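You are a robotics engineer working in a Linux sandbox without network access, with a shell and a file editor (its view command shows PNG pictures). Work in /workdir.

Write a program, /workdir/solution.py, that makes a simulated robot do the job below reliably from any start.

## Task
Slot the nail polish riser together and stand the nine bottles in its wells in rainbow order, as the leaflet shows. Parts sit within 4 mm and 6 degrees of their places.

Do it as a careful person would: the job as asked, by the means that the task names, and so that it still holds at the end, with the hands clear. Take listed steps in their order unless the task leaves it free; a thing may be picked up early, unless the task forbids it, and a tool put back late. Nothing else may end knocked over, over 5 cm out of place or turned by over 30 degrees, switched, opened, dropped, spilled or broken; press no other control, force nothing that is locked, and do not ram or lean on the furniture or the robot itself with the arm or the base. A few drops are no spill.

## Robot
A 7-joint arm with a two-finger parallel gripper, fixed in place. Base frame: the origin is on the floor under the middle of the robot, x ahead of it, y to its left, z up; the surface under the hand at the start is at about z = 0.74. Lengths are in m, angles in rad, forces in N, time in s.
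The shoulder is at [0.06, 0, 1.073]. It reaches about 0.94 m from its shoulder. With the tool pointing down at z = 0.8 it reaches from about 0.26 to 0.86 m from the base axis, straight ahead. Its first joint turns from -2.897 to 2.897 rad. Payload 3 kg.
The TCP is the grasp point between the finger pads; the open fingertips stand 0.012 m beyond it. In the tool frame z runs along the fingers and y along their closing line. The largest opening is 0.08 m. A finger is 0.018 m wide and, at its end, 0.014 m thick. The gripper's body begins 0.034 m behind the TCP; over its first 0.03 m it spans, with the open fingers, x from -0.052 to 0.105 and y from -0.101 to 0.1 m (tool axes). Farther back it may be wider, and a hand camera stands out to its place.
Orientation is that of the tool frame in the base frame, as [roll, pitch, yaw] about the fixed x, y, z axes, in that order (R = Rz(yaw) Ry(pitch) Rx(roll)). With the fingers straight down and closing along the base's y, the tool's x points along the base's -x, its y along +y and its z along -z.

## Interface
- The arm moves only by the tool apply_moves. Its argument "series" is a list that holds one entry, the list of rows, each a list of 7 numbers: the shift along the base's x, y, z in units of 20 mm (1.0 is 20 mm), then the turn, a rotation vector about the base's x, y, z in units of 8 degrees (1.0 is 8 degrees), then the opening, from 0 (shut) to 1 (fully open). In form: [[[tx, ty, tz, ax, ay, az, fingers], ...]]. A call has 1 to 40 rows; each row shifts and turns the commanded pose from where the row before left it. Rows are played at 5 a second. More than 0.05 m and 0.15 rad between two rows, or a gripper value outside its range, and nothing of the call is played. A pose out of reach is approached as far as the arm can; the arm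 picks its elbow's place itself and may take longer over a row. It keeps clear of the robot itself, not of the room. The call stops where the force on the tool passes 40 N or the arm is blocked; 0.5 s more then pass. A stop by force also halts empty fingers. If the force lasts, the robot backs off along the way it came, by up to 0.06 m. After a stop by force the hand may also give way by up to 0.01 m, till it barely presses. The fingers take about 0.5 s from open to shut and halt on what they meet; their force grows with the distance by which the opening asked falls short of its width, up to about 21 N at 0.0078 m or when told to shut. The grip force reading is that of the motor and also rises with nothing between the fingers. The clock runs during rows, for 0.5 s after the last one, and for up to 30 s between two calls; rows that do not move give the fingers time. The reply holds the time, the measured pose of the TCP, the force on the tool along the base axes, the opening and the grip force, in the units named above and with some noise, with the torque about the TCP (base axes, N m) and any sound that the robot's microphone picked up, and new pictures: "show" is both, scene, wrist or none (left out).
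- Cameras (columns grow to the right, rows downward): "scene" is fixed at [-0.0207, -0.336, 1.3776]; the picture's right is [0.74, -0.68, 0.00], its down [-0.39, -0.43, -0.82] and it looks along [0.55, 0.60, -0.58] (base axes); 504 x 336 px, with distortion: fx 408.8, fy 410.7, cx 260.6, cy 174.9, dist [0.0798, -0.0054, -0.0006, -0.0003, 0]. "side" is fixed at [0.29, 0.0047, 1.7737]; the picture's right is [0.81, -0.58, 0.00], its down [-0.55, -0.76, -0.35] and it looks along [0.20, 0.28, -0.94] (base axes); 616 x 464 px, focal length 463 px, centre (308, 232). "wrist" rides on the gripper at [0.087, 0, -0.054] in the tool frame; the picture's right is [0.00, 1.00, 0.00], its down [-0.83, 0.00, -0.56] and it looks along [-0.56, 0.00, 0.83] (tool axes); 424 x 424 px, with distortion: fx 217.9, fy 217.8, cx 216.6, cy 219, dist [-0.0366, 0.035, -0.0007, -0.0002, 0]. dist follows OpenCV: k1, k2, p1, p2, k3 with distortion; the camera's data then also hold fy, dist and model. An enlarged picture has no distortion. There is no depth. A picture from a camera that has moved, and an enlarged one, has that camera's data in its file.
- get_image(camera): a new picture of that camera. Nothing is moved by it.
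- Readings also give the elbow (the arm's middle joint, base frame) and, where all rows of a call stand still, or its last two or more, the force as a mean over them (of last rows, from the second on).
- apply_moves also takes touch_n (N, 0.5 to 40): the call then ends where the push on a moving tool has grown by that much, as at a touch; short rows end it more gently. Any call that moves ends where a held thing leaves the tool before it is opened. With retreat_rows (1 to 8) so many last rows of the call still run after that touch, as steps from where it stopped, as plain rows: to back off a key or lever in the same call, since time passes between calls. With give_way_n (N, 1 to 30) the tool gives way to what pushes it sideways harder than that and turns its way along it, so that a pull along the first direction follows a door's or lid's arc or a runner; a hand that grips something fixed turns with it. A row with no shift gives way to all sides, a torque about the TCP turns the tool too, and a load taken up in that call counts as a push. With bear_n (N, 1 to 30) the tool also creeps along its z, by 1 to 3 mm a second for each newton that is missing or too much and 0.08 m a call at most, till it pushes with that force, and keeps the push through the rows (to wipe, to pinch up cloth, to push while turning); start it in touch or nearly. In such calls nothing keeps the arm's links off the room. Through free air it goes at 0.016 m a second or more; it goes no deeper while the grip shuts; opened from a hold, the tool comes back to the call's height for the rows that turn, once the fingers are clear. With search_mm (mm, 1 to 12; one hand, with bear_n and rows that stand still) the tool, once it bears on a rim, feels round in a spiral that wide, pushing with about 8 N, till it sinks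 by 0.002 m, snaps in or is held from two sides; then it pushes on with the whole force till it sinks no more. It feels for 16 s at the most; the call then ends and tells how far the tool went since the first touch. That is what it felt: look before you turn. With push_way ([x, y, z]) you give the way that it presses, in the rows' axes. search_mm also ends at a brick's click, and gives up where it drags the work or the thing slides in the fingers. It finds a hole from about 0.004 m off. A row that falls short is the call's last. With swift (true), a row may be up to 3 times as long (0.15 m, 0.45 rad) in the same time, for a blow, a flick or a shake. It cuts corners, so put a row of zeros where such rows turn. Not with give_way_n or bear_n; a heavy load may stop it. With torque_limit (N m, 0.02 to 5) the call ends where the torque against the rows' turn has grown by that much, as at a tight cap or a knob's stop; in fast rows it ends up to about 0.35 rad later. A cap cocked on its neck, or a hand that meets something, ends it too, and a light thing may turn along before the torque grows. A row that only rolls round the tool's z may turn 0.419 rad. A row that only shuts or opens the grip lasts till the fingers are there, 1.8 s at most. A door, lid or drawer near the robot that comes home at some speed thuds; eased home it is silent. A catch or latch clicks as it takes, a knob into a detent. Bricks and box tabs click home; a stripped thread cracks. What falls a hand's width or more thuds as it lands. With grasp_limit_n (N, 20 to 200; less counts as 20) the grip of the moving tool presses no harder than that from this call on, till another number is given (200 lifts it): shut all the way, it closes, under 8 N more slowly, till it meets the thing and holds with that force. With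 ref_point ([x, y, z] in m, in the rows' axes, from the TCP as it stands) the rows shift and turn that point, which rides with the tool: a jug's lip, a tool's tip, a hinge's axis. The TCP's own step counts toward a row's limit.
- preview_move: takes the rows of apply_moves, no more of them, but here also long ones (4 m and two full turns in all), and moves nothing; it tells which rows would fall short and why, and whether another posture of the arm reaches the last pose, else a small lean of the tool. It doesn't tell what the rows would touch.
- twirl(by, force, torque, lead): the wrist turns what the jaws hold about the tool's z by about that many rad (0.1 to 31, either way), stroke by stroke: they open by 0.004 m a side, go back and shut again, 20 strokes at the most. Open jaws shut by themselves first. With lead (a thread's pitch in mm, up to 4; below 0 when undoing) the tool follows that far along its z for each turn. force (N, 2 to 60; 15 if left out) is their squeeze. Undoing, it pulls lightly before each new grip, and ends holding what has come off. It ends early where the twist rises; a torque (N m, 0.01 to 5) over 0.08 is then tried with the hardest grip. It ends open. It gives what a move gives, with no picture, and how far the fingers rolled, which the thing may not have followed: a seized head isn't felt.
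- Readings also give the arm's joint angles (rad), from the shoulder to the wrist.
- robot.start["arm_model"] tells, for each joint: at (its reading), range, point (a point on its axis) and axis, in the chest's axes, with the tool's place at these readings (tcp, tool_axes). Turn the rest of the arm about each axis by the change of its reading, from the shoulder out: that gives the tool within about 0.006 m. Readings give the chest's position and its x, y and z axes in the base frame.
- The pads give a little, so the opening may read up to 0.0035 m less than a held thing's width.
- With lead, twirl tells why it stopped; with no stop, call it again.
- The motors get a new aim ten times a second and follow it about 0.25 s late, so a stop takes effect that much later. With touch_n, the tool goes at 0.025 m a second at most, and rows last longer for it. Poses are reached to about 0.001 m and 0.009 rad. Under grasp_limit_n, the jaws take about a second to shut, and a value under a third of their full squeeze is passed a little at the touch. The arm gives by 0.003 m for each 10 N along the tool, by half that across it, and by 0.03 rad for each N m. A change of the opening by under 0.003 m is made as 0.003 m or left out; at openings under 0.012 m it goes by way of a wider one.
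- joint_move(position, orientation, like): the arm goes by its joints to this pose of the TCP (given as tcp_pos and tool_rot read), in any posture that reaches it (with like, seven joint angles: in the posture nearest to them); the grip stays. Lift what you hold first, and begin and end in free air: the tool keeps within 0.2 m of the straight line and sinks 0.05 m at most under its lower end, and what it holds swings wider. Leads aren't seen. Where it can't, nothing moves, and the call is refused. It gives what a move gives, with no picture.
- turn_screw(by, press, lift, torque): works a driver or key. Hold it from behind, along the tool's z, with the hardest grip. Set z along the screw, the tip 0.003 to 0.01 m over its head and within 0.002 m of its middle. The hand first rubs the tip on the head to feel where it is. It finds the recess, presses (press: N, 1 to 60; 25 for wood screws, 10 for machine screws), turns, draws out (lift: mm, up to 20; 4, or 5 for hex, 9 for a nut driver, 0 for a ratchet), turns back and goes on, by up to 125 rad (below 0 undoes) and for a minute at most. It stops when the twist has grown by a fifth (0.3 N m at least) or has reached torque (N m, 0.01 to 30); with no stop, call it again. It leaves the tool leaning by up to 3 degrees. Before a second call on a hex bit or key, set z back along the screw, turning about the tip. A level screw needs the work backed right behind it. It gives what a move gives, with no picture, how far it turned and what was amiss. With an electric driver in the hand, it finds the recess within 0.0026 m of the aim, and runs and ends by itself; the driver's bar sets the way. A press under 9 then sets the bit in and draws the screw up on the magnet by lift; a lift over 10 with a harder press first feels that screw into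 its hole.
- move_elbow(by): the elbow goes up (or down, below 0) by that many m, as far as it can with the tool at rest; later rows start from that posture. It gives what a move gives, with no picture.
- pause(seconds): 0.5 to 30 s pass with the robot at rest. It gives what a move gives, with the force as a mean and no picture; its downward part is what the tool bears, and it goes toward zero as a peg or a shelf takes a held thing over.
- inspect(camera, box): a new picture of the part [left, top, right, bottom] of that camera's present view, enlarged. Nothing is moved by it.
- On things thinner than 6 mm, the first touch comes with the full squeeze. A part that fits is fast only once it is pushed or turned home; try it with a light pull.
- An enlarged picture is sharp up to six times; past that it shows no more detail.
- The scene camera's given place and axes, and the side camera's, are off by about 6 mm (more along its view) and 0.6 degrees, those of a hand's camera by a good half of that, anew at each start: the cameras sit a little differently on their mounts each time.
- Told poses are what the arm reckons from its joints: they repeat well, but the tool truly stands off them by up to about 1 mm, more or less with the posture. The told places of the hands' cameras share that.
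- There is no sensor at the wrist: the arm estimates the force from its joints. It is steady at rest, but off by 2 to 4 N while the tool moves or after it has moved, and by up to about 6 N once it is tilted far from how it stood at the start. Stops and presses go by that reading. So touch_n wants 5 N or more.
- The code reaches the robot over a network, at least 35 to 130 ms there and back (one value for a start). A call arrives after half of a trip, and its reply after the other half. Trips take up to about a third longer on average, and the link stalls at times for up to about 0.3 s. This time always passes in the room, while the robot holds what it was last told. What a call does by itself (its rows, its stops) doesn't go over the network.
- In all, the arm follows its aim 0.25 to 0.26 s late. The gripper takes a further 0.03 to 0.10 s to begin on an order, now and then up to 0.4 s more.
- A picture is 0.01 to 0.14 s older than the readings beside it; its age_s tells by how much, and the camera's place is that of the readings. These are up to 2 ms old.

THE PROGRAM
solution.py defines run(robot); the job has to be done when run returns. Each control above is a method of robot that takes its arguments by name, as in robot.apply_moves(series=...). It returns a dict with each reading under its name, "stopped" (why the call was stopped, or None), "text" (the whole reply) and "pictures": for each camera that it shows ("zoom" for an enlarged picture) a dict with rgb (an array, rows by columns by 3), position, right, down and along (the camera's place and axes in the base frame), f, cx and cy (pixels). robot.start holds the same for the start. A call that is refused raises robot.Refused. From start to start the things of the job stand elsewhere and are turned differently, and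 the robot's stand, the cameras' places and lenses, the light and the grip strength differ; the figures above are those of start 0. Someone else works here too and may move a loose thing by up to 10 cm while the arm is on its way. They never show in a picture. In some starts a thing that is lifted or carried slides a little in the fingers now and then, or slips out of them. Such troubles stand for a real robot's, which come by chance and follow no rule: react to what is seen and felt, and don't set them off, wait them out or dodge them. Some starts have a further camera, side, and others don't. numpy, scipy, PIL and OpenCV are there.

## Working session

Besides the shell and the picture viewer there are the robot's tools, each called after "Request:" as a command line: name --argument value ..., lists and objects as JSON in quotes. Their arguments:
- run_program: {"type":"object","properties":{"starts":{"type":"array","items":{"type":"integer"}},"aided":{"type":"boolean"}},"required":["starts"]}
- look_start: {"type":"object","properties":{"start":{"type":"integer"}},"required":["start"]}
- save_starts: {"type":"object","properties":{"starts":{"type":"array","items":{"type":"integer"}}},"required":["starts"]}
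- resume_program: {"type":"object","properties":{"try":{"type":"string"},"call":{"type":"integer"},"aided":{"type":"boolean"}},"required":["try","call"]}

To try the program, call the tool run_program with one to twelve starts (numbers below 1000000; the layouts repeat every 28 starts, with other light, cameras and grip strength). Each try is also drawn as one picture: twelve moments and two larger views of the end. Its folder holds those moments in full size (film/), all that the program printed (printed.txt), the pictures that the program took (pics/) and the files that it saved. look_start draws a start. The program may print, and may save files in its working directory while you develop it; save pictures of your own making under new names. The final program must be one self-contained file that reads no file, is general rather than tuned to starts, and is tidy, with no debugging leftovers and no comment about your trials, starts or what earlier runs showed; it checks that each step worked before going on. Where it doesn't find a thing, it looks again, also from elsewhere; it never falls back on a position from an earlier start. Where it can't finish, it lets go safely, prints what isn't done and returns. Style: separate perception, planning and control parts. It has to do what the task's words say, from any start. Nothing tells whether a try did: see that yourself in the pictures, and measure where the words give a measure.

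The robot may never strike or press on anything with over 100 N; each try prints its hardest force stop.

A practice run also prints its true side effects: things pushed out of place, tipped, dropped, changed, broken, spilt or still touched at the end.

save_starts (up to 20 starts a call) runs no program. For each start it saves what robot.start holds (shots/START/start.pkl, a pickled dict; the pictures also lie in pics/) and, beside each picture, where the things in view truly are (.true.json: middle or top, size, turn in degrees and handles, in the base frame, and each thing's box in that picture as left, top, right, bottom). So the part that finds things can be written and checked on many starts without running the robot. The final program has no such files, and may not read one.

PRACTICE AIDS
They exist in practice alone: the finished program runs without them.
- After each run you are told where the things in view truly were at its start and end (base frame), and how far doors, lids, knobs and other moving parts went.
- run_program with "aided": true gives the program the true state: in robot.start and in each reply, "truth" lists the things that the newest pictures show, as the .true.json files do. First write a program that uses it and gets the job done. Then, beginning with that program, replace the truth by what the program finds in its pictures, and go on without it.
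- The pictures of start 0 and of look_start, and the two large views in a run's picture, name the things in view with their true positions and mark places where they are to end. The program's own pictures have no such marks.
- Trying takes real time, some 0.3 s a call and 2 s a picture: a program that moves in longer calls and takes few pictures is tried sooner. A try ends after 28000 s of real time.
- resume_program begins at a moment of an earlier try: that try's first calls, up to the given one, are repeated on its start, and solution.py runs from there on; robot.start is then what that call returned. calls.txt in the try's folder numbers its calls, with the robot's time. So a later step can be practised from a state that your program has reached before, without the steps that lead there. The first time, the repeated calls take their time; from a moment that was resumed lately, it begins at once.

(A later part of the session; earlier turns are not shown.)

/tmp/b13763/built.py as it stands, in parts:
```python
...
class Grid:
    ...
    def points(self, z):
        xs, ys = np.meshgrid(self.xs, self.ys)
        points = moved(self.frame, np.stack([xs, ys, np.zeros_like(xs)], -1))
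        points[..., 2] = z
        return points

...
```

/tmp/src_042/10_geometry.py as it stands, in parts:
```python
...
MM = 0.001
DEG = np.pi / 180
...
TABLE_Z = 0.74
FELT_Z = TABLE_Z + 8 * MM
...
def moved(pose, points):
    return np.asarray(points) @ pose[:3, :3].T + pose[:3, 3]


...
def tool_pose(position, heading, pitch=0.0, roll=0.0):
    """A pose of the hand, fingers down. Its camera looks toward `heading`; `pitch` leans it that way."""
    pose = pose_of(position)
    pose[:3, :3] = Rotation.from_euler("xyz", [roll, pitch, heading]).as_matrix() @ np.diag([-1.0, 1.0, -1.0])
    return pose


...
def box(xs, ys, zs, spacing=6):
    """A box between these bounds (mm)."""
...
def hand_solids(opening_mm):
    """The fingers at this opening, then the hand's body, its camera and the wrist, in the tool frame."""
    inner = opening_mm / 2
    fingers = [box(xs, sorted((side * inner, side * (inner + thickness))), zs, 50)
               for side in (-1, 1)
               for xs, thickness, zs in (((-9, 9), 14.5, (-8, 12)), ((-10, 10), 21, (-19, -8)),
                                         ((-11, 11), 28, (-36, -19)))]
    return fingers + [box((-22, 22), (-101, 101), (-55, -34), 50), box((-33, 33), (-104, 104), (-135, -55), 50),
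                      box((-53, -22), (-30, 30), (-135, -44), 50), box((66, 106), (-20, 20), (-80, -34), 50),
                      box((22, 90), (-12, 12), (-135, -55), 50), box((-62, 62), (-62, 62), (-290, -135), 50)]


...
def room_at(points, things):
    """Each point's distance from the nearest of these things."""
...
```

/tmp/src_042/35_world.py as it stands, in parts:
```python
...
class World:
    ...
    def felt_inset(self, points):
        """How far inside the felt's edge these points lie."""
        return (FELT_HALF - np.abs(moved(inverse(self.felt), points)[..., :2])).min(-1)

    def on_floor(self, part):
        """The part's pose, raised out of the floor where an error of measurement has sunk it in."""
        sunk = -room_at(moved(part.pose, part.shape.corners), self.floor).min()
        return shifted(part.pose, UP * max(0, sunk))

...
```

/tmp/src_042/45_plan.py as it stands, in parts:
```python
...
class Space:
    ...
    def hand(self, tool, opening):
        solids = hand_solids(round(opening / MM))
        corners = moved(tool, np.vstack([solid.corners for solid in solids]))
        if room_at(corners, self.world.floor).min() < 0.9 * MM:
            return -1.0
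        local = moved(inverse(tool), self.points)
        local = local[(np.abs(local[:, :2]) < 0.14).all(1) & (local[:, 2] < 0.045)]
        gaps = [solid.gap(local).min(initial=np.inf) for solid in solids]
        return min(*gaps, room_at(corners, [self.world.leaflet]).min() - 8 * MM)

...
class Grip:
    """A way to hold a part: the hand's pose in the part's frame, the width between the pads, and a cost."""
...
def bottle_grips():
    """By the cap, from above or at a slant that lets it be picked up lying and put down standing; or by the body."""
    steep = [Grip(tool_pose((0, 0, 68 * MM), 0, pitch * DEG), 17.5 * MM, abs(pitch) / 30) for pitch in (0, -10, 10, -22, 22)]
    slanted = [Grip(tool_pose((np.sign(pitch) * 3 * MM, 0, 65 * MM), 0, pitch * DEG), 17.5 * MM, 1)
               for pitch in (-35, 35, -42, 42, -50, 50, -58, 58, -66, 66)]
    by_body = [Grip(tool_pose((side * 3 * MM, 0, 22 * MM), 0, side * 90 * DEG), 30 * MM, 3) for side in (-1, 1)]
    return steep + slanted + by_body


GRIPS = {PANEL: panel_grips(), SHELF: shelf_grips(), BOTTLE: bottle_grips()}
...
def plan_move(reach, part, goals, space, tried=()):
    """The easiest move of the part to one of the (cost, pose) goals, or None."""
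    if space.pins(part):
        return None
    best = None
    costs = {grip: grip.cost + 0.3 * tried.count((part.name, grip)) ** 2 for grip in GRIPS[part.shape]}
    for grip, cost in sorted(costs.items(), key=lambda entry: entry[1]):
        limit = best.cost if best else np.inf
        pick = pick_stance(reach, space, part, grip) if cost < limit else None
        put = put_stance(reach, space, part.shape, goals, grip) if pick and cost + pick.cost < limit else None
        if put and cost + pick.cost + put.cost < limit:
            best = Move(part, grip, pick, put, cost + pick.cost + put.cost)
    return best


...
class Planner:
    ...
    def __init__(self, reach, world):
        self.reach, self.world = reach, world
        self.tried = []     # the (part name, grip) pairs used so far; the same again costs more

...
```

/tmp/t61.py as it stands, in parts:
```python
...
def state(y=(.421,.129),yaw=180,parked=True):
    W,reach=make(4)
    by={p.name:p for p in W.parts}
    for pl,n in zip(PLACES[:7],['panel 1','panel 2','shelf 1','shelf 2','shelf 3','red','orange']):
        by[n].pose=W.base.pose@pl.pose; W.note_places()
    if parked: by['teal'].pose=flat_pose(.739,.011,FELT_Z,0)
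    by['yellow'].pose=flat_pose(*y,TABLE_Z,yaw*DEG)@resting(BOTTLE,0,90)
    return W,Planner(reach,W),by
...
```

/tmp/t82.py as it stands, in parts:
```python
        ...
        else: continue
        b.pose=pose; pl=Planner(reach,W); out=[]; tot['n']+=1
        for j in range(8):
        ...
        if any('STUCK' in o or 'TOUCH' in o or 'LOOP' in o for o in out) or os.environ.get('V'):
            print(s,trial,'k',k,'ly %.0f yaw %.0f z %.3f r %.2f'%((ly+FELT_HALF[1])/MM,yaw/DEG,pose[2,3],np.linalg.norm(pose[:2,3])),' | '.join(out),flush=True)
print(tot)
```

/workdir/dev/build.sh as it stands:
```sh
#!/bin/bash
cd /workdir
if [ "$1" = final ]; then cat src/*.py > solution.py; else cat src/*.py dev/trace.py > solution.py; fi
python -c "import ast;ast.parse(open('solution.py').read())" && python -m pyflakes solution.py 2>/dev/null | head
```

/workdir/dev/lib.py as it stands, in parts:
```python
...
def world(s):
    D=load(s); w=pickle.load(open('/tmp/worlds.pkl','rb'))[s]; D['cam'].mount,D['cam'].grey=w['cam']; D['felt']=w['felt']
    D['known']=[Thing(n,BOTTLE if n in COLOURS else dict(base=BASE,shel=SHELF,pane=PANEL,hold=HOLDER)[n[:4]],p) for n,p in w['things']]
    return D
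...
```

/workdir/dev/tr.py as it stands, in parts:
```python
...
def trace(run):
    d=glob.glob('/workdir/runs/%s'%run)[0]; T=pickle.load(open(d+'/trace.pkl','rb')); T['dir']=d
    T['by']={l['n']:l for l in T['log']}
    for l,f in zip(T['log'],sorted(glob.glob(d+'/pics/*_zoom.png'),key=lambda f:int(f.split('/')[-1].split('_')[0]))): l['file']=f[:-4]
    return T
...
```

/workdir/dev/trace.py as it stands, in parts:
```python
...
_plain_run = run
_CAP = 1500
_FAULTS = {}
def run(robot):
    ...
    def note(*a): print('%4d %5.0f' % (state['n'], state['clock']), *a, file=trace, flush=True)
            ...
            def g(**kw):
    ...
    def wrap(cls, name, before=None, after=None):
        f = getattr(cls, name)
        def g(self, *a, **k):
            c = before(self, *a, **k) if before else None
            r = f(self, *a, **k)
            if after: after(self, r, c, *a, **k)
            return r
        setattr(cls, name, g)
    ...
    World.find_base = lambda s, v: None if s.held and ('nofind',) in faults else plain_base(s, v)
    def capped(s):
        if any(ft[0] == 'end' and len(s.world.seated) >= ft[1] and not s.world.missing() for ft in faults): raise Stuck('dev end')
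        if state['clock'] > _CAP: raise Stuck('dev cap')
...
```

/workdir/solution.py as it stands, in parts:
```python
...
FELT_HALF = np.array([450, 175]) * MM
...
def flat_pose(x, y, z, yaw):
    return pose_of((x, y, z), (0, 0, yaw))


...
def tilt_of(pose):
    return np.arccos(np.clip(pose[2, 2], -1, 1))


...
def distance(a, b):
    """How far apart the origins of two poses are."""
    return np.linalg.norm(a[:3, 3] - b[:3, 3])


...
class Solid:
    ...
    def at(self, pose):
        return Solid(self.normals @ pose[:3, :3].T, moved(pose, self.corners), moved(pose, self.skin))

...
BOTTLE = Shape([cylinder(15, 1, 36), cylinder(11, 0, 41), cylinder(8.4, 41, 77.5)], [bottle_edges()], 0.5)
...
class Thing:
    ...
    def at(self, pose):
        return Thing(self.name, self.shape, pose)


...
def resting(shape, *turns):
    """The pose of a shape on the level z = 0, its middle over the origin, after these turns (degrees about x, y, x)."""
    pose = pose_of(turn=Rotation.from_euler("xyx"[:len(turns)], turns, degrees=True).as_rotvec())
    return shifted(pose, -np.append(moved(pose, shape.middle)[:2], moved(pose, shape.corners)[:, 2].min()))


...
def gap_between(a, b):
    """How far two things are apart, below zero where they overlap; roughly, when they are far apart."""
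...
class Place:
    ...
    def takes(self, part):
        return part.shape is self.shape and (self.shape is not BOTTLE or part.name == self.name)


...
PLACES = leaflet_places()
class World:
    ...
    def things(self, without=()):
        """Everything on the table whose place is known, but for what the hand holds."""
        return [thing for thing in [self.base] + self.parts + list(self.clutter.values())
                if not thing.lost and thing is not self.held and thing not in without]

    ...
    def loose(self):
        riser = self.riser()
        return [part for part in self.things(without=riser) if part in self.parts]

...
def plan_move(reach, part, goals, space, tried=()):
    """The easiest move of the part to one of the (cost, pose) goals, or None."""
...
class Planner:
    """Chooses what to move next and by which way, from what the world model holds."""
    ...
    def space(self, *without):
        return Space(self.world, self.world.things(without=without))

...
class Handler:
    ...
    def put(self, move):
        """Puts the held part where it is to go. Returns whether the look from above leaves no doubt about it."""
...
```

```bash
cd /workdir; pkill -f t82.py; python - <<'EOF'
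import re
def sub(f,a,b):
    s=open(f).read(); assert s.count(a)==1,(f,a,s.count(a)); open(f,'w').write(s.replace(a,b))
sub('src/10_geometry.py','''    fingers = [box(xs, sorted((side * inner, side * (inner + thickness))), zs, 50)
''','''    fingers = [box(xs, sorted((side * inner, side * (inner + thickness))), zs, 7)
''')
sub('src/35_world.py','''    def on_floor(self, part):''','''    def headroom(self, points):
        """How high the lowest of these points is above the floor, the felt's edge being taken a little farther out."""
        return (points[:, 2] - np.where(self.felt_inset(points) > -5 * MM, FELT_Z, TABLE_Z)).min()

    def on_floor(self, part):''')
sub('src/45_plan.py','''        corners = moved(tool, np.vstack([solid.corners for solid in solids]))
        if room_at(corners, self.world.floor).min() < 0.9 * MM:
            return -1.0
''','''        skin = moved(tool, np.vstack([solid.skin for solid in solids]))
        if self.world.headroom(skin) < 0.9 * MM:
            return -1.0
''')
sub('src/45_plan.py','room_at(corners, [self.world.leaflet]).min() - 8 * MM)','room_at(skin, [self.world.leaflet]).min() - 8 * MM)')
sub('src/45_plan.py','''    by_body = [Grip(tool_pose((side * 3 * MM, 0, 22 * MM), 0, side * 90 * DEG), 30 * MM, 3) for side in (-1, 1)]
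''','''    by_body = [Grip(tool_pose((side * above * MM, 0, 22 * MM), 0, side * 90 * DEG), 30 * MM, cost)
               for side in (-1, 1) for above, cost in ((3, 3), (7, 4))]
''')
sub('src/45_plan.py','''    costs = {grip: grip.cost + 0.3 * tried.count((part.name, grip)) ** 2 for grip in GRIPS[part.shape]}
''','''    uses = {grip: tried.count((part.name, grip)) for grip in GRIPS[part.shape]}
    costs = {grip: grip.cost + 0.3 * count ** 2 for grip, count in uses.items() if count < 5}
''')
sub('src/45_plan.py','the same again costs more','the same again costs more, and is given up in the end')
EOF
grep -n "hand_solids" src/*.py
(timeout 570 python /tmp/t82.py 1 8 0 1 2 3 4 5 6 7 > /tmp/o82a.txt 2>&1 &) ; timeout 570 python /tmp/t82.py 1 8 8 9 10 11 12 13 14 15 > /tmp/o82b.txt 2>&1; sleep 2; cat /tmp/o82a.txt /tmp/o82b.txt
```

```text
src/10_geometry.py:301:def hand_solids(opening_mm):
src/20_views.py:51:            hand = hand_solids(round(opening / MM))
src/45_plan.py:20:        solids = hand_solids(round(opening / MM))
```

```bash
cd /workdir; pkill -f t82.py; ps aux --sort=-%cpu | head -5 | cut -c1-150; export OMP_NUM_THREADS=1 OPENBLAS_NUM_THREADS=1; sed -i 's/^        b.pose=pose; pl=/        t0=time.time(); b.pose=pose; pl=/; s/print(s,trial,/print(s,trial,"%.0fs"%(time.time()-t0),/' /tmp/t82.py; (V=1 timeout 500 python /tmp/t82.py 1 8 0 1 2 3 4 5 6 7 > /tmp/o82a.txt 2>&1 &) ; V=1 timeout 500 python /tmp/t82.py 1 8 8 9 10 11 12 13 14 15 > /tmp/o82b.txt 2>&1; sleep 2; cat /tmp/o82a.txt /tmp/o82b.txt | cut -c1-220
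```

```text
USER       PID %CPU %MEM    VSZ   RSS TTY      STAT START   TIME COMMAND
root     11552  0.7  0.0      0     0 ?        I    00:51   1:28 [kdamond.0]
root         1  0.5  0.3  67492 14676 ?        S<Ll Dec28   7:11 /process_api --firecracker-init --addr 0.0.0.0:2024 --max-ws-buffer-size 32768 --bloc
root     12459  0.0  0.0      0     0 ?        I    02:09   0:02 [kworker/1:2-cgroup_pidlist_destroy]
0 0 5s k 11 ly -46 yaw 104 z 0.755 r 0.41 it c2.8 [14 24  0]
0 1 37s k 12 ly -29 yaw 184 z 0.755 r 0.47 PARK it c4.3 [94  0  0] | it c2.7 [ 0 24  0]
0 2 33s k 10 ly 8 yaw 227 z 0.763 r 0.52 PARK it c3.9 [137   0   0] | it c2.8 [-90  32   0]
0 3 110s k 10 ly -22 yaw 176 z 0.755 r 0.46 PARK purple c0.5 [-8  0  0] | PARK it c5.2 [86  0  0] | it c3.1 [90 32  0]
0 4 34s k 6 ly -27 yaw 197 z 0.755 r 0.48 PARK blue c1.9 [-4 10  0] | it c5.7 [107  24   0]
0 5 47s k 11 ly -28 yaw -0 z 0.755 r 0.48 PARK it c4.3 [-90   0   0] | it c2.7 [ 0 32  0]
0 6 132s k 8 ly -40 yaw 139 z 0.755 r 0.42 PARK pink c2.2 [ 6 22  0] | PARK it c5.3 [48  0  0] | it c3.3 [ 0 24  0]
0 7 28s k 6 ly -24 yaw 177 z 0.755 r 0.47 PARK it c8.8 [ 87   0 -15] | it c2.7 [-90  32   0]
1 0 28s k 7 ly 9 yaw 283 z 0.763 r 0.58 PARK teal c0.7 [0 0 0] | it c4.9 [  6 -23  16]
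1 1 33s k 13 ly -27 yaw 184 z 0.755 r 0.51 PARK it c4.1 [94  0  0] | it c2.8 [ 0 24  0]
8 0 82s k 5 ly -35 yaw 132 z 0.755 r 0.47 PARK purple c0.8 [5 0 0] | PARK it c4.3 [42  0  0] | it c2.6 [135  48   0]
8 1 38s k 12 ly -29 yaw 174 z 0.755 r 0.51 PARK it c4.2 [84  0  0] | it c2.7 [ 0 32  0]
8 2 2s k 8 ly -38 yaw 331 z 0.755 r 0.52 it c2.6 [-119   48    0]
8 3 188s k 10 ly -27 yaw 168 z 0.755 r 0.50 PARK purple c0.6 [5 0 0] | PARK pink c2.0 [ 9 10  0] | PARK it c5.5 [78  0  0] | it c2.8 [135  48   0]
8 4 61s k 6 ly -40 yaw 95 z 0.755 r 0.46 PARK black c0.7 [1 0 0] | PARK green c1.0 [1 0 0] | it c2.7 [ 5 32  0]
8 5 40s k 11 ly -20 yaw -9 z 0.755 r 0.53 PARK it c5.4 [81  0  0] | it c2.6 [ 0 40  0]
8 6 2s k 5 ly -43 yaw 334 z 0.755 r 0.51 it c2.6 [-116   48    0]
8 7 41s k 11 ly -29 yaw 167 z 0.755 r 0.50 PARK it c4.1 [77  0  0] | it c2.6 [ 0 40  0]
9 0 2s k 9 ly 17 yaw 187 z 0.763 r 0.59 it c5.3 [142  48   0]
```

```bash
cd /workdir; pkill -f t82.py; python - <<'EOF'
s=open('dev/trace.py').read()
a="    def capped(s):\n"
new='''    lays = [ft for ft in _FAULTS.get('*', []) if ft[0] == 'lay']
    rng = np.random.default_rng(int(abs(robot.start['pictures']['scene']['position'][0]) * 1e5))
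    plain_next = Planner.next_move
    def next_move(s):
        w = s.world
        while lays and len(w.seated) >= lays[0][1]:
            _, _, ly, yaws = lays.pop(0); goals = []
            for b in [p for pl in PLACES[5:] for p in w.loose() if pl.takes(p) and tilt_of(p.pose) < .1]:
                for lx in np.arange(-.4, .4, .02):
                    for yaw in yaws:
                        pose = w.felt @ flat_pose(lx, -FELT_HALF[1] + ly * MM, 8 * MM, yaw * DEG) @ resting(BOTTLE, 0, 90)
                        if min(gap_between(b.at(pose), o) for o in w.things(without=[b])) > 25 * MM and .42 < np.linalg.norm(pose[:2, 3]) < .7:
                            goals.append((rng.uniform(0, 2) + 5 * distance(pose, b.pose), pose))
                m = plan_move(s.reach, b, sorted(goals, key=lambda g: g[0])[:8], s.space(b))
                if m: note('INJECT lay', b.name, ly, m.put.part[:3, 3].round(3)); state['laid'] = m; return m
            note('INJECT lay failed')
        return plain_next(s)
    Planner.next_move = next_move
    def unseen(s, r, c, m):
        if state.get('laid') is m: m.part.lost = True
    wrap(Handler, 'release', after=unseen)
'''
assert s.count(a)==1
s=s.replace(a,new+a).replace("_FAULTS = {}","_FAULTS = {'*': [('lay', 5, -19, (0, 180)), ('lay', 7, 10, (270, 250, 290)), ('lay', 9, -24, (5, 175)), ('lay', 11, -36, (135, 45))]}").replace('_CAP = 1500','_CAP = 2500')
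open('dev/trace.py','w').write(s)
EOF
dev/build.sh; tail -3 solution.py | cut -c1-80
```

```text
        note(_tb.format_exc()); print(_tb.format_exc()[-1500:])
    import resource; note('END real %.0fs cpu %.0fs mem %d' % (_time.time() - T0
    _pickle.dump(dict(log=LOG, Q=state.get('Q'), end=snap(), start={k: v for k, 
```

Request:
run_program --starts '[192,207,197,200]' --aided true

```text
start 192: the program ran to its end; ended at 570 s after 217 calls; force stops 0; side effects: none; picture: runs/046_start192/film.png
truly, at the start (base frame, m): riser base middle [0.474, 0.151, 0.755], turned 7.0 degrees; stepped side panel middle [0.567, -0.221, 0.803], turned -90.0 degrees; stepped side panel middle [0.567, -0.269, 0.803], turned -90.0 degrees; riser shelf middle [0.438, 0.444, 0.753], turned 119.0 degrees; riser shelf middle [0.588, 0.42, 0.756], turned -90.0 degrees; riser shelf middle [0.665, 0.42, 0.756], turned -90.0 degrees; polish bottle middle [0.528, -0.032, 0.787], turned -161.0 degrees; polish bottle middle [0.629, -0.156, 0.787], turned -90.0 degrees; polish bottle middle [0.396, 0.001, 0.779], turned 141.0 degrees; polish bottle middle [0.567, -0.156, 0.787], turned -90.0 degrees; polish bottle middle [0.615, -0.026, 0.787], turned -139.0 degrees; polish bottle middle [0.462, 0.0, 0.779], turned 31.0 degrees; polish bottle middle [0.429, -0.088, 0.779], turned 163.0 degrees; polish bottle middle [0.505, -0.156, 0.787], turned -90.0 degrees; polish bottle middle [0.629, -0.094, 0.787], turned -90.0 degrees; panel holder middle [0.577, -0.245, 0.756], turned -90.0 degrees
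truly, at the end (base frame, m): riser base middle [0.474, 0.151, 0.755], turned 7.0 degrees; stepped side panel middle [0.367, 0.138, 0.798], turned 7.0 degrees; stepped side panel middle [0.575, 0.164, 0.809], turned 7.0 degrees; riser shelf middle [0.463, 0.201, 0.845], turned 7.0 degrees; riser shelf middle [0.47, 0.152, 0.815], turned 7.0 degrees; riser shelf middle [0.478, 0.101, 0.786], turned 7.0 degrees; polish bottle middle [0.465, 0.34, 0.755], turned 180.0 degrees; polish bottle middle [0.461, 0.201, 0.882], turned -53.0 degrees; polish bottle middle [0.521, 0.209, 0.885], turned 148.0 degrees; polish bottle middle [0.494, 0.44, 0.763], turned -110.0 degrees; polish bottle middle [0.615, -0.026, 0.787], turned -139.0 degrees; polish bottle middle [0.462, 0.0, 0.779], turned 31.0 degrees; polish bottle middle [0.429, -0.088, 0.779], turned 163.0 degrees; polish bottle middle [0.505, -0.156, 0.787], turned -90.0 degrees; polish bottle middle [0.629, -0.094, 0.787], turned -90.0 degrees; beige felt board middle [0.66, 0.14, 0.744], turned -90.0 degrees
Setback: the next part can't be seen or can't be got at
Setback: the next part can't be seen or can't be got at
Setback: the next part can't be seen or can't be got at
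Setback: the next part can't be seen or can't be got at
Stopped: it isn't getting any further. Not in place: red, green, teal, blue, purple, pink, black.

start 207: the program ran to its end; ended at 944 s after 399 calls; force stops 0; side effects: none; picture: runs/046_start207/film.png
truly, at the start (base frame, m): riser base middle [0.342, 0.638, 0.756], turned 42.0 degrees; stepped side panel middle [0.557, 0.316, 0.803], turned -45.0 degrees; stepped side panel middle [0.591, 0.282, 0.803], turned -45.0 degrees; riser shelf middle [0.074, 0.721, 0.756], turned 140.0 degrees; riser shelf middle [0.118, 0.784, 0.756], turned -45.0 degrees; riser shelf middle [0.217, 0.857, 0.756], turned -13.0 degrees; polish bottle middle [0.568, 0.401, 0.787], turned 169.0 degrees; polish bottle middle [0.321, 0.249, 0.779], turned -37.0 degrees; polish bottle middle [0.474, 0.412, 0.787], turned -113.0 degrees; polish bottle middle [0.314, 0.353, 0.779], turned -26.0 degrees; polish bottle middle [0.467, 0.493, 0.787], turned -45.0 degrees; polish bottle middle [0.502, 0.359, 0.787], turned -58.0 degrees; polish bottle middle [0.403, 0.487, 0.787], turned 170.0 degrees; polish bottle middle [0.346, 0.445, 0.787], turned 169.0 degrees; polish bottle middle [0.39, 0.396, 0.787], turned 39.0 degrees; panel holder middle [0.581, 0.306, 0.756], turned -45.0 degrees
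truly, at the end (base frame, m): riser base middle [0.342, 0.638, 0.756], turned 42.0 degrees; stepped side panel middle [0.264, 0.569, 0.804], turned 42.0 degrees; stepped side panel middle [0.42, 0.709, 0.804], turned 42.0 degrees; riser shelf middle [0.376, 0.602, 0.786], turned 42.0 degrees; riser shelf middle [0.342, 0.64, 0.816], turned 42.0 degrees; riser shelf middle [0.309, 0.676, 0.846], turned 42.0 degrees; polish bottle middle [0.266, 0.636, 0.883], turned 135.0 degrees; polish bottle middle [0.31, 0.676, 0.883], turned -34.0 degrees; polish bottle middle [0.355, 0.716, 0.883], turned -143.0 degrees; polish bottle middle [0.299, 0.599, 0.853], turned -43.0 degrees; polish bottle middle [0.343, 0.64, 0.853], turned 1.0 degrees; polish bottle middle [0.387, 0.68, 0.853], turned 23.0 degrees; polish bottle middle [0.332, 0.562, 0.823], turned 98.0 degrees; polish bottle middle [0.376, 0.602, 0.823], turned -126.0 degrees; polish bottle middle [0.421, 0.642, 0.823], turned 109.0 degrees; beige felt board middle [0.367, 0.637, 0.744], turned -45.0 degrees
The riser is built and the nine bottles stand in rainbow order.

start 197: the program ran to its end; ended at 1057 s after 428 calls; force stops 0; side effects: none; picture: runs/046_start197/film.png
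truly, at the start (base frame, m): riser base middle [0.645, 0.214, 0.756], turned 178.0 degrees; stepped side panel middle [0.617, -0.171, 0.803], turned -90.0 degrees; stepped side panel middle [0.617, -0.219, 0.803], turned -90.0 degrees; riser shelf middle [0.478, 0.421, 0.753], turned -20.0 degrees; riser shelf middle [0.638, 0.47, 0.756], turned -90.0 degrees; riser shelf middle [0.715, 0.47, 0.756], turned -90.0 degrees; polish bottle middle [0.463, -0.003, 0.779], turned 178.0 degrees; polish bottle middle [0.608, -0.119, 0.787], turned -58.0 degrees; polish bottle middle [0.682, 0.025, 0.787], turned -164.0 degrees; polish bottle middle [0.381, -0.011, 0.779], turned -2.0 degrees; polish bottle middle [0.417, 0.076, 0.779], turned 13.0 degrees; polish bottle middle [0.617, -0.042, 0.787], turned -45.0 degrees; polish bottle middle [0.658, 0.092, 0.787], turned 92.0 degrees; polish bottle middle [0.683, -0.032, 0.787], turned 21.0 degrees; polish bottle middle [0.558, 0.028, 0.787], turned -26.0 degrees
truly, at the end (base frame, m): riser base middle [0.645, 0.214, 0.756], turned 178.0 degrees; stepped side panel middle [0.54, 0.217, 0.804], turned -2.0 degrees; stepped side panel middle [0.75, 0.211, 0.804], turned -2.0 degrees; riser shelf middle [0.645, 0.163, 0.786], turned -2.0 degrees; riser shelf middle [0.646, 0.214, 0.816], turned 178.0 degrees; riser shelf middle [0.647, 0.264, 0.846], turned 178.0 degrees; polish bottle middle [0.587, 0.267, 0.883], turned 122.0 degrees; polish bottle middle [0.648, 0.264, 0.883], turned -48.0 degrees; polish bottle middle [0.708, 0.262, 0.883], turned -139.0 degrees; polish bottle middle [0.587, 0.216, 0.853], turned -58.0 degrees; polish bottle middle [0.647, 0.214, 0.853], turned 16.0 degrees; polish bottle middle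 [0.707, 0.213, 0.853], turned 17.0 degrees; polish bottle middle [0.585, 0.164, 0.823], turned 110.0 degrees; polish bottle middle [0.645, 0.164, 0.823], turned 128.0 degrees; polish bottle middle [0.705, 0.163, 0.823], turned 61.0 degrees; beige felt board middle [0.71, 0.19, 0.744], turned -90.0 degrees
Setback: stopped in row 6: the held thing left the tool; the commanded pose is now the measured one
Setback: the next part can't be seen or can't be got at
Setback: the next part can't be seen or can't be got at
Setback: the next part can't be seen or can't be got at
The riser is built and the nine bottles stand in rainbow order.

start 200: the program ran to its end; ended at 1013 s after 427 calls; force stops 0; side effects: none; picture: runs/046_start200/film.png
truly, at the start (base frame, m): riser base middle [0.577, 0.29, 0.756], turned -90.0 degrees; stepped side panel middle [0.567, -0.071, 0.803], turned -90.0 degrees; stepped side panel middle [0.567, -0.119, 0.803], turned -90.0 degrees; riser shelf middle [0.388, 0.511, 0.748], turned 72.0 degrees; riser shelf middle [0.585, 0.638, 0.756], turned -88.0 degrees; riser shelf middle [0.715, 0.579, 0.756], turned -117.0 degrees; polish bottle middle [0.372, 0.155, 0.779], turned -145.0 degrees; polish bottle middle [0.633, -0.023, 0.787], turned 22.0 degrees; polish bottle middle [0.421, 0.135, 0.755], turned -89.0 degrees; polish bottle middle [0.567, -0.006, 0.787], turned -90.0 degrees; polish bottle middle [0.465, 0.053, 0.779], turned -103.0 degrees; polish bottle middle [0.567, 0.081, 0.787], turned -95.0 degrees; polish bottle middle [0.373, 0.08, 0.779], turned 135.0 degrees; polish bottle middle [0.505, -0.006, 0.787], turned -90.0 degrees; polish bottle middle [0.624, 0.11, 0.787], turned -115.0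 degrees
truly, at the end (base frame, m): riser base middle [0.578, 0.29, 0.756], turned -90.0 degrees; stepped side panel middle [0.578, 0.395, 0.804], turned -90.0 degrees; stepped side panel middle [0.579, 0.185, 0.804], turned -90.0 degrees; riser shelf middle [0.529, 0.289, 0.786], turned 90.0 degrees; riser shelf middle [0.578, 0.29, 0.816], turned -90.0 degrees; riser shelf middle [0.628, 0.29, 0.846], turned -90.0 degrees; polish bottle middle [0.628, 0.35, 0.883], turned 131.0 degrees; polish bottle middle [0.629, 0.289, 0.883], turned -50.0 degrees; polish bottle middle [0.629, 0.23, 0.883], turned -147.0 degrees; polish bottle middle [0.578, 0.35, 0.853], turned -104.0 degrees; polish bottle middle [0.578, 0.29, 0.853], turned -150.0 degrees; polish bottle middle [0.579, 0.23, 0.853], turned -117.0 degrees; polish bottle middle [0.529, 0.35, 0.823], turned -101.0 degrees; polish bottle middle [0.53, 0.289, 0.823], turned -88.0 degrees; polish bottle middle [0.53, 0.229, 0.823], turned 177.0 degrees; beige felt board middle [0.661, 0.29, 0.744], turned -90.0 degrees
The riser is built and the nine bottles stand in rainbow order.
```

```bash
cd /workdir; for s in 192 197 207 200; do echo == $s; grep -E "INJECT|SETBACK|find ->|stop:|tilt (9|8)[0-9] |False" runs/046_start$s/trace.txt | cut -c1-190; done
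```

```text
== 192
  18    37 find -> missing []
  24    62 find -> missing []
 129   268 INJECT lay red -19 [0.465 0.301 0.763]
 147   306 find -> missing []
 181   373 INJECT lay green 10 [0.53  0.426 0.763]
 199   414 find -> missing []
 205   456 find -> missing []
 205   456 SETBACK the next part can't be seen or can't be got at
 209   494 find -> missing []
 209   494 SETBACK the next part can't be seen or can't be got at
 213   532 find -> missing []
 213   532 SETBACK the next part can't be seen or can't be got at
 217   570 find -> missing []
 217   570 SETBACK the next part can't be seen or can't be got at
== 197
  20    41 find -> missing []
  24    57 find -> missing []
 116   252 INJECT lay red -19 [ 0.515 -0.129  0.763]
 137   303 find -> missing []
 171   362 INJECT lay green 10 [0.58  0.359 0.763]
 189   401 find -> missing []
 191   409 PICK red -> None cost 4.4 at [ 0.517 -0.169  0.753] tilt 87 pick [-92.  -3.   0.] put [135.   0.   0.] open 46 real 1354s
 205   463 PICK red -> red cost 2.8 at [ 0.453 -0.104  0.753] tilt 90 pick [134.  32.  -0.] put [ 58. -58.  -0.] open 34 real 1491s
 212   475    stop: stopped in row 6: the held thing left the tool; the commanded pose is now the measured one w 0.0 F [-0.5, -2.6, -0.1]
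 212   475 SETBACK stopped in row 6: the held thing left the tool; the commanded pose is now the measured one
 217   487 find -> missing []
 219   493 PICK red -> None cost 4.5 at [ 0.395 -0.071  0.755] tilt 89 pick [150.  -1.  -0.] put [-90.   0.   0.] open 46 real 1595s
 233   552 PICK red -> red cost 2.6 at [ 0.471 -0.186  0.755] tilt 90 pick [-90.  48.  -0.] put [ 43. -42.   0.] open 34 real 1739s
 265   610 INJECT lay teal -24 [ 0.506 -0.049  0.763]
 286   658 find -> missing []
 288   664 PICK green -> green cost 2.6 at [0.545 0.375 0.763] tilt 90 pick [161.  48.   0.] put [ 43. -42.  -0.] open 34 real 2084s
 304   699 PICK teal -> None cost 4.4 at [ 0.501 -0.088  0.754] tilt 88 pick [-84.  -2.  -0.] put [-90.   0.   0.] open 46 real 2240s
 320   759 PICK teal -> teal cost 2.7 at [ 0.471 -0.087  0.755] tilt 90 pick [-90.  32.   0.] put [ 73. -58.   0.] open 34 real 2381s
 337   791 INJECT lay purple -36 [0.47  0.325 0.763]
 355   828 find -> missing []
 393   930 find -> missing []
 393   930 SETBACK the next part can't be seen or can't be got at
 397   968 find -> missing []
 397   968 SETBACK the next part can't be seen or can't be got at
 401  1006 find -> missing []
 401  1006 SETBACK the next part can't be seen or can't be got at
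 401  1006 PICK purple -> purple cost 4.6 at [0.502 0.353 0.753] tilt 87 pick [ 40.  20. -16.] put [ 58. -66.   1.] open 23 real 3214s
== 207
  16    34 find -> missing []
  22    59 find -> missing []
 115   260 INJECT lay red -19 [0.461 0.274 0.763]
 135   311 find -> missing []
 169   371 INJECT lay green 10 [0.168 0.662 0.763]
 187   414 find -> missing []
 189   423 PICK red -> None cost 4.4 at [0.487 0.244 0.754] tilt 89 pick [-45.  -1.  -0.] put [180.   0.   0.] open 46 real 1434s
 203   479 PICK red -> red cost 2.7 at [0.4   0.243 0.754] tilt 90 pick [179.  32.  -0.] put [102. -58.   0.] open 34 real 1570s
 235   538 INJECT lay teal -24 [0.399 0.324 0.763]
 255   584 find -> missing []
 257   590 PICK green -> green cost 2.6 at [0.141 0.634 0.762] tilt 90 pick [225.  55.   0.] put [ 87. -35.   0.] open 34 real 1910s
 273   626 PICK teal -> None cost 4.3 at [0.431 0.3   0.754] tilt 90 pick [-39.   0.   0.] put [45.  0.  0.] open 46 real 2058s
 289   688 PICK teal -> teal cost 4.4 at [0.541 0.47  0.764] tilt 91 pick [225. -25.   0.] put [-32.  66.   1.] open 34 real 2208s
 306   727 INJECT lay purple -36 [0.367 0.305 0.763]
 329   786 find -> missing []
 363   845 PICK purple -> None cost 3.2 at [0.407 0.303 0.754] tilt 89 pick [-1. -1. -0.] put [45.  0.  0.] open 46 real 2734s
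 377   900 PICK purple -> purple cost 2.6 at [0.441 0.398 0.763] tilt 91 pick [45. 49. -0.] put [ 87. -42.   0.] open 34 real 2874s
== 200
  18    37 find -> missing []
  24    62 find -> missing []
 116   248 INJECT lay red -19 [0.465 0.453 0.763]
 137   298 find -> missing []
 157   338 PICK red -> None cost 4.5 at [0.461 0.491 0.753] tilt 89 pick [91. -1. -0.] put [135.   0.   0.] open 46 real 1125s
 171   384 PICK red -> red cost 3.3 at [0.419 0.592 0.754] tilt 90 pick [136.  48.  -0.] put [165. -42.   0.] open 34 real 1255s
 187   411 INJECT lay failed
 201   469 PICK yellow -> None cost 4.0 at [0.419 0.134 0.755] tilt 87 pick [180.  -3.   0.] put [90.  0.  0.] open 46 real 1582s
 216   525 PICK yellow -> yellow cost 2.8 at [0.359 0.312 0.754] tilt 91 pick [90. 49.  0.] put [180. -42.   0.] open 34 real 1717s
 250   595 INJECT lay teal -24 [ 0.456 -0.05   0.763]
 268   635 find -> missing []
 286   665 PICK teal -> None cost 4.7 at [ 0.458 -0.089  0.754] tilt 89 pick [-85.  -1.   0.] put [90.  0.  0.] open 46 real 2187s
 300   722 PICK teal -> None cost 4.1 at [ 0.738 -0.01   0.763] tilt 90 pick [90. 32.  0.] put [ 45. -58.   0.] open 34 real 2348s
 332   796 INJECT lay purple -36 [0.42  0.159 0.763]
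 352   843 find -> missing []
 391   910 PICK purple -> None cost 6.5 at [0.447 0.131 0.754] tilt 92 pick [-43.   2.  -0.] put [-90.   0.   0.] open 46 real 2957s
 405   963 PICK purple -> purple cost 3.7 at [ 0.738 -0.008  0.763] tilt 91 pick [ 90. -25.  -0.] put [180.  66.  -0.] open 34 real 3080s
```

```bash
cd /workdir; cat src/30_find.py
```

```text
# Against the grey felt: each polish's hue, how far a hue may differ from it (degrees), and its chroma.
PAINTS = {"red": (0, 15, 0.4), "orange": (19, 11, 0.55), "yellow": (48, 11, 0.55), "green": (118, 40, 0.2),
          "teal": (181, 25, 0.25), "blue": (231, 22, 0.36), "purple": (275, 24, 0.28), "pink": (329, 19, 0.28)}


def warmth(image):
    """How much redder than blue each pixel is: high for wood, near zero for felt."""
    return (image[..., 0] - image[..., 2]) / (image.sum(-1) + 30)


def tint(view, name):
    """How far each pixel looks like a polish, "white" plastic, a white "ridge" or a "hollow" in wood: 0 to 1."""
    def surroundings(image, operation, span):
        size = int(span * view.f / (view.eye[2] - TABLE_Z)) | 1
        return np.maximum(cv2.morphologyEx(image, operation, np.ones((size, size), np.uint8)), 0.01)

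    if name not in view.cache:
        hue, saturation, value = cv2.split(cv2.cvtColor(view.image / view.camera.grey, cv2.COLOR_RGB2HSV))
        chroma = saturation * value
        woody = ramp(np.abs(hue - 33), 30, 15) * ramp(saturation, 0.08, 0.18)
        if name == "white":
            likeness = ramp(value, 1.05, 1.35) * ramp(chroma, 0.32, 0.22) * (1 - woody)
        elif name == "ridge":
            likeness = tint(view, "white") * ramp(value / surroundings(value, cv2.MORPH_OPEN, 20 * MM), 1.1, 1.3)
        elif name == "hollow":
            likeness = woody * ramp(value / surroundings(value, cv2.MORPH_CLOSE, 45 * MM), 0.86, 0.68)
        elif name == "black":
            likeness = ramp(value, 0.78, 0.52) * ramp(chroma, 0.18, 0.11)
        else:
            middle, width, vivid = PAINTS[name]
            likeness = ramp(np.abs((hue - middle + 180) % 360 - 180), width, 0.55 * width)
            likeness *= ramp(chroma, 0.6 * vivid, vivid)
        view.cache[name] = likeness
    return view.cache[name]


def find_felt(views):
    """The felt board, as the grey rectangle with wood around it: its pose, +y away from the robot, and a score."""
    grid = Grid(np.eye(4), (-0.8, 1.5), (-1.4, 1.4), 10 * MM)
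    warm, shown = grid.blend(views, lambda view: cv2.GaussianBlur(warmth(view.image), (0, 0), 1.0), TABLE_Z + 4 * MM)
    rim = FELT.edges[::2]
    inner, outer = rim[:, POINT] - 15 * MM * rim[:, FLANK], rim[:, POINT] + 15 * MM * rim[:, FLANK]
    near = np.linalg.norm(grid.points(0)[..., :2], axis=-1) < 1.0
    best = (-1, None)
    for yaw in np.arange(0, 180, 1.5) * DEG:
        layers = zip(*(grid.gather(image, offsets, yaw) for image in (warm, shown) for offsets in (inner, outer)))
        score = near * sum(np.clip((wood - felt) / 0.06, -1, 1) * a * b for felt, wood, a, b in layers) / len(rim)
        if score.max() > best[0]:
            best = (score.max(), grid.pose(*np.unravel_index(score.argmax(), score.shape), TABLE_Z, yaw))
    score, pose = best
    return (pose if pose[:2, 1] @ pose[:2, 3] > 0 else pose @ flat_pose(0, 0, 0, np.pi)), score


def felt_grey(views, felt):
    """The felt's colour in these views: that of its pixels which are neither wood nor polish."""
    grid = Grid(felt, (-0.42, 0.42), (-0.15, 0.15), 5 * MM)
    colours = np.vstack([image[shown > 0] for image, shown in (grid.redraw(v, v.image, FELT_Z) for v in views)])
    warm = warmth(colours)
    return np.median(colours[np.abs(warm - np.percentile(warm, 30)) < 0.01], axis=0).astype(np.float32)


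def table_grid(felt, cell=3 * MM):
    return Grid(felt, TABLE_X, TABLE_Y, cell)


def find_cloth(views, felt):
    """The cloth, as a block round the red area that is too large for a bottle; None if there is none."""
    grid = table_grid(felt, 6 * MM)
    red = grid.blend(views, lambda view: tint(view, "red"), TABLE_Z + 30 * MM)[0] > 0.4
    red = cv2.morphologyEx(cv2.dilate(red.astype(np.uint8), None), cv2.MORPH_OPEN, np.ones((12, 12), np.uint8))
    rows, columns = np.nonzero(red)
    if not len(rows):
        return None
    xs, ys = (ticks[[found.min(), found.max()]] / MM for ticks, found in ((grid.xs, columns), (grid.ys, rows)))
    return Thing("cloth", Shape([box(xs, ys, (0, 70), 12)]), felt)


@dataclass
class Pattern:
    """How a part that rests in a certain way is spotted: a tint, and points (mm) with and without it."""
    tint: str
    marked: list
    plain: list
    rest: np.ndarray = field(default_factory=pose_of)
    turn: float = np.pi


def spots(xs, ys, zs):
    return list(itertools.product(xs, ys, zs))


def standing_panel():
    tops = [(y + dy, z + dz) for y, z in zip(STEP_Y / MM, TREAD_Z / MM) for dy, dz in ((-17, 0), (-3, 15), (3, 15), (17, 0))]
    return Pattern("ridge", [(0, y, z) for y, z in tops], [(x, y, z) for x in (-13, 13) for y, z in tops],
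                   shifted(resting(PANEL, 0, 0), UP * HOLDER_FLOOR), 2 * np.pi)


def fallen_panel(about_x, about_y, end_up=0):
    tops = [(y + dy, z + dz) for y, z in zip(STEP_Y / MM, TREAD_Z / MM) for dy, dz in ((-17, 0), (0, 15), (17, 0))]
    inside = [(y, z - 6) for y, z in tops] + [(y, 6) for y in range(-68, 69, 34)] + [(68, 30), (68, 55)]
    outside = [(y, z + 9) for y, z in tops] + [(y, -9) for y in range(-68, 69, 34)] + [(84, 20), (84, 60), (-84, 12)]
    return Pattern("white", [(0, y, z) for y, z in inside], [(0, y, z) for y, z in outside],
                   resting(PANEL, about_x, about_y, end_up), 2 * np.pi)


def shelf_pattern(about_x, about_y):
    wells, z = spots((-68, -52, -8, 8, 52, 68), (-8, 8), [16]), 16
    if abs(about_x) > 90:
        wells, z = [], 0
    return Pattern("hollow", wells + spots((-105, 105), (-4, 0, 4), [z]),
                   spots((-88, -30, 30, 88), (-14, 0, 14), [z]) + spots((-105, 105), (-16, 16), [z]),
                   resting(SHELF, about_x, about_y), 2 * np.pi if about_y or about_x % 180 else np.pi)


# How each shape usually rests, and how else it may have come to rest after a fall.
PATTERNS = {
    BASE: [Pattern("hollow", spots((-105, 105), range(-66, 67, 22), [16]),
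                   spots((-116, -93, 93, 116), range(-66, 67, 33), [16]) + spots((-105, 105), (-82, 82), [16]))],
    SHELF: [shelf_pattern(0, 0)],
    PANEL: [standing_panel(), fallen_panel(0, -90), fallen_panel(0, 90)],
}
ODD_PATTERNS = {
    BASE: [],
    SHELF: [shelf_pattern(*turns) for turns in ((180, 0), (0, 11), (0, 22), (0, 33), (25, 0), (55, 0), (85, 0),
                                                (25, 15), (-25, 15), (180, 11), (180, 22))],
    PANEL: [fallen_panel(0, side * lean, end_up) for side in (-1, 1)
            for lean, end_up in ((20, 0), (45, 0), (70, 0), (110, 0), (90, -22), (90, 22), (60, -22), (60, 22))],
}


def scan(views, grid, pattern, level, count, taken=()):
    """The poses on this level, outside the things `taken`, at which the pattern shows best; with their scores."""
    points = moved(pattern.rest, np.array(pattern.marked + pattern.plain) * MM)
    weights = np.repeat([1 / len(pattern.marked), -1 / len(pattern.plain)], [len(pattern.marked), len(pattern.plain)])
    heights = np.round(points[:, 2] / (4 * MM)) * 4 * MM
    layers = {z: grid.blend(views, lambda view: tint(view, pattern.tint), level + z)[0] for z in set(heights)}
    yaws = np.arange(0, pattern.turn, 3 * DEG)
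    scores = np.array([sum(float(weight) * layer for z, image in layers.items() for weight, layer in
                           zip(weights[heights == z], grid.gather(image, points[heights == z], yaw))) for yaw in yaws])
    best, found = scores.max(0), []
    promising = best > 0.15
    best[promising] *= room_at(grid.points(level + heights.mean())[promising], taken) > 9 * MM
    for _ in range(count):
        row, column = np.unravel_index(best.argmax(), best.shape)
        found.append((best[row, column], grid.pose(row, column, level, yaws[scores[:, row, column].argmax()]) @ pattern.rest))
        cv2.circle(best, (int(column), int(row)), int(20 * MM / grid.cell), -1, -1)
    return [(score, pose) for score, pose in found if score > 0.15]


def overlaps(thing, others):
    """Whether the thing would take up room that another one has."""
    return any(gap_between(thing, other) < -3.5 * MM for other in others if other.name != thing.name)


def find_parts(shape, views, felt, others, count, levels=(FELT_Z - 2 * MM,), odd=False):
    """The poses of up to `count` parts of this shape that aren't among the other things; if `odd`, of fallen ones."""
    def is_new(pose, things):
        return not any(thing.shape is shape and distance(thing.pose, pose) < 15 * MM for thing in things)

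    patterns, tries, least, spread = ((ODD_PATTERNS, 3, 0.3, (5, 5, 7, 10, 10, 4)) if odd else
                                      (PATTERNS, 10, 0.5, (3, 3, 4, 3, 3, 3)))
    candidates, found = [], []
    for pattern, level in itertools.product(patterns[shape], levels):
        for score, pose in scan(views, table_grid(felt), pattern, level, tries, others if odd else ()):
            if score > least and is_new(pose, others):
                result = fit(Thing("part", shape, pose), views, others, spread)
                if result.match > shape.match and result.shown > 0.3:
                    candidates.append((score * result.match, result.pose))
    for _, pose in sorted(candidates, key=lambda candidate: -candidate[0]):
        part = Thing("part %d" % len(found), shape, pose)
        if len(found) < count and is_new(pose, others + found) and not overlaps(part, others + found):
            found.append(part)
    return [part.pose for part in found]


def holder_under(panels):
    """The pose of the holder, if these two panels stand in it; else None."""
    first, second = panels
    offset = inverse(first) @ second
    if np.abs(np.abs(offset[:3, 3]) - (48 * MM, 0, 0)).max() > 10 * MM or max(tilt_of(first), tilt_of(second)) > 8 * DEG:
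        return None
    middle = moved(first, (offset[0, 3] / 2, 10 * MM, 0))
    return flat_pose(middle[0], middle[1], FELT_Z, yaw_of(first[:3, 0]))


def bottle_colours(bottle, views, others):
    """How well the views show the bottle's polish where its body would be, and white where its cap would be."""
    others = [other for other in others if other.name != bottle.name]
    seen = []
    for name, local, screens in ((bottle.name, BODY_POINTS, [CAP]), ("white", CAP_POINTS, [CAP_DOT, BOTTLE.solids[0]])):
        points, values = moved(bottle.pose, local), [[0.3]]
        for view in views:
            eye, pixels = moved(inverse(bottle.pose), view.eye), view.project(points)
            clear = (sample(view.clear, pixels) > 0.99) & in_sight(view, points, others, 1 * MM)
            for screen in screens:
                clear &= ~screen.blocks(eye, local, 1 * MM)
            values.append(sample(tint(view, name), pixels[clear]))
        seen.append(np.concatenate(values).mean())
    return seen


def bottle_attitudes(middle, level):
    """The ways a bottle can lean or lie with the middle of its body over this point."""
    for tilt, out in itertools.product(np.array([20, 42, 65, 90]) * DEG, spokes(24)):
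        axis = out * np.sin(tilt) + UP * np.cos(tilt)
        foot = middle - 18 * MM * axis
        yield axis_pose((foot[0], foot[1], level + BOTTLE_RADIUS * np.sin(tilt)), axis)


def bottle_credit(bottle, match, views, others):
    """How sure it is that this bottle is where a fit with this match has put it."""
    body, cap = bottle_colours(bottle, views, others)
    return match * ramp(body, 0.15, 0.5) * ramp(cap, 0.3, 0.65)


def find_bottle(colour, views, felt, others, levels=(FELT_Z - 3 * MM,)):
    """The pose of the bottle of this colour, or None."""
    others = [other for other in others if other.name != colour]
    disc = [(*point[:2], 18) for point in np.vstack([spokes(8) * 11, spokes(4) * 5])]
    pattern = Pattern(colour, disc, [(*point[:2], 18) for point in spokes(12) * 34], turn=DEG)
    places = [pose for level in levels for _, pose in scan(views, table_grid(felt), pattern, level, 10, others)]
    guesses = itertools.chain([(places, 4)], ((bottle_attitudes(place[:3, 3], place[2, 3]), 9) for place in places[:6]))
    best = (0.45, None)
    for poses, sway in guesses:
        rated = [(np.prod(bottle_colours(Thing(colour, BOTTLE, pose), views, [])), pose) for pose in poses]
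        for rating, pose in sorted(rated, key=lambda entry: -entry[0])[:3]:
            if rating > 0.1 and best[0] < 0.6:
                result = fit(Thing(colour, BOTTLE, pose), views, others, (4, 4, 4, sway, sway, sway))
                bottle = Thing(colour, BOTTLE, result.pose)
                credit = bottle_credit(bottle, result.match, views, others)
                if credit > best[0] and not overlaps(bottle, others):
                    best = (credit, result.pose)
        if best[0] >= 0.6:
            break
    return best[1]
```

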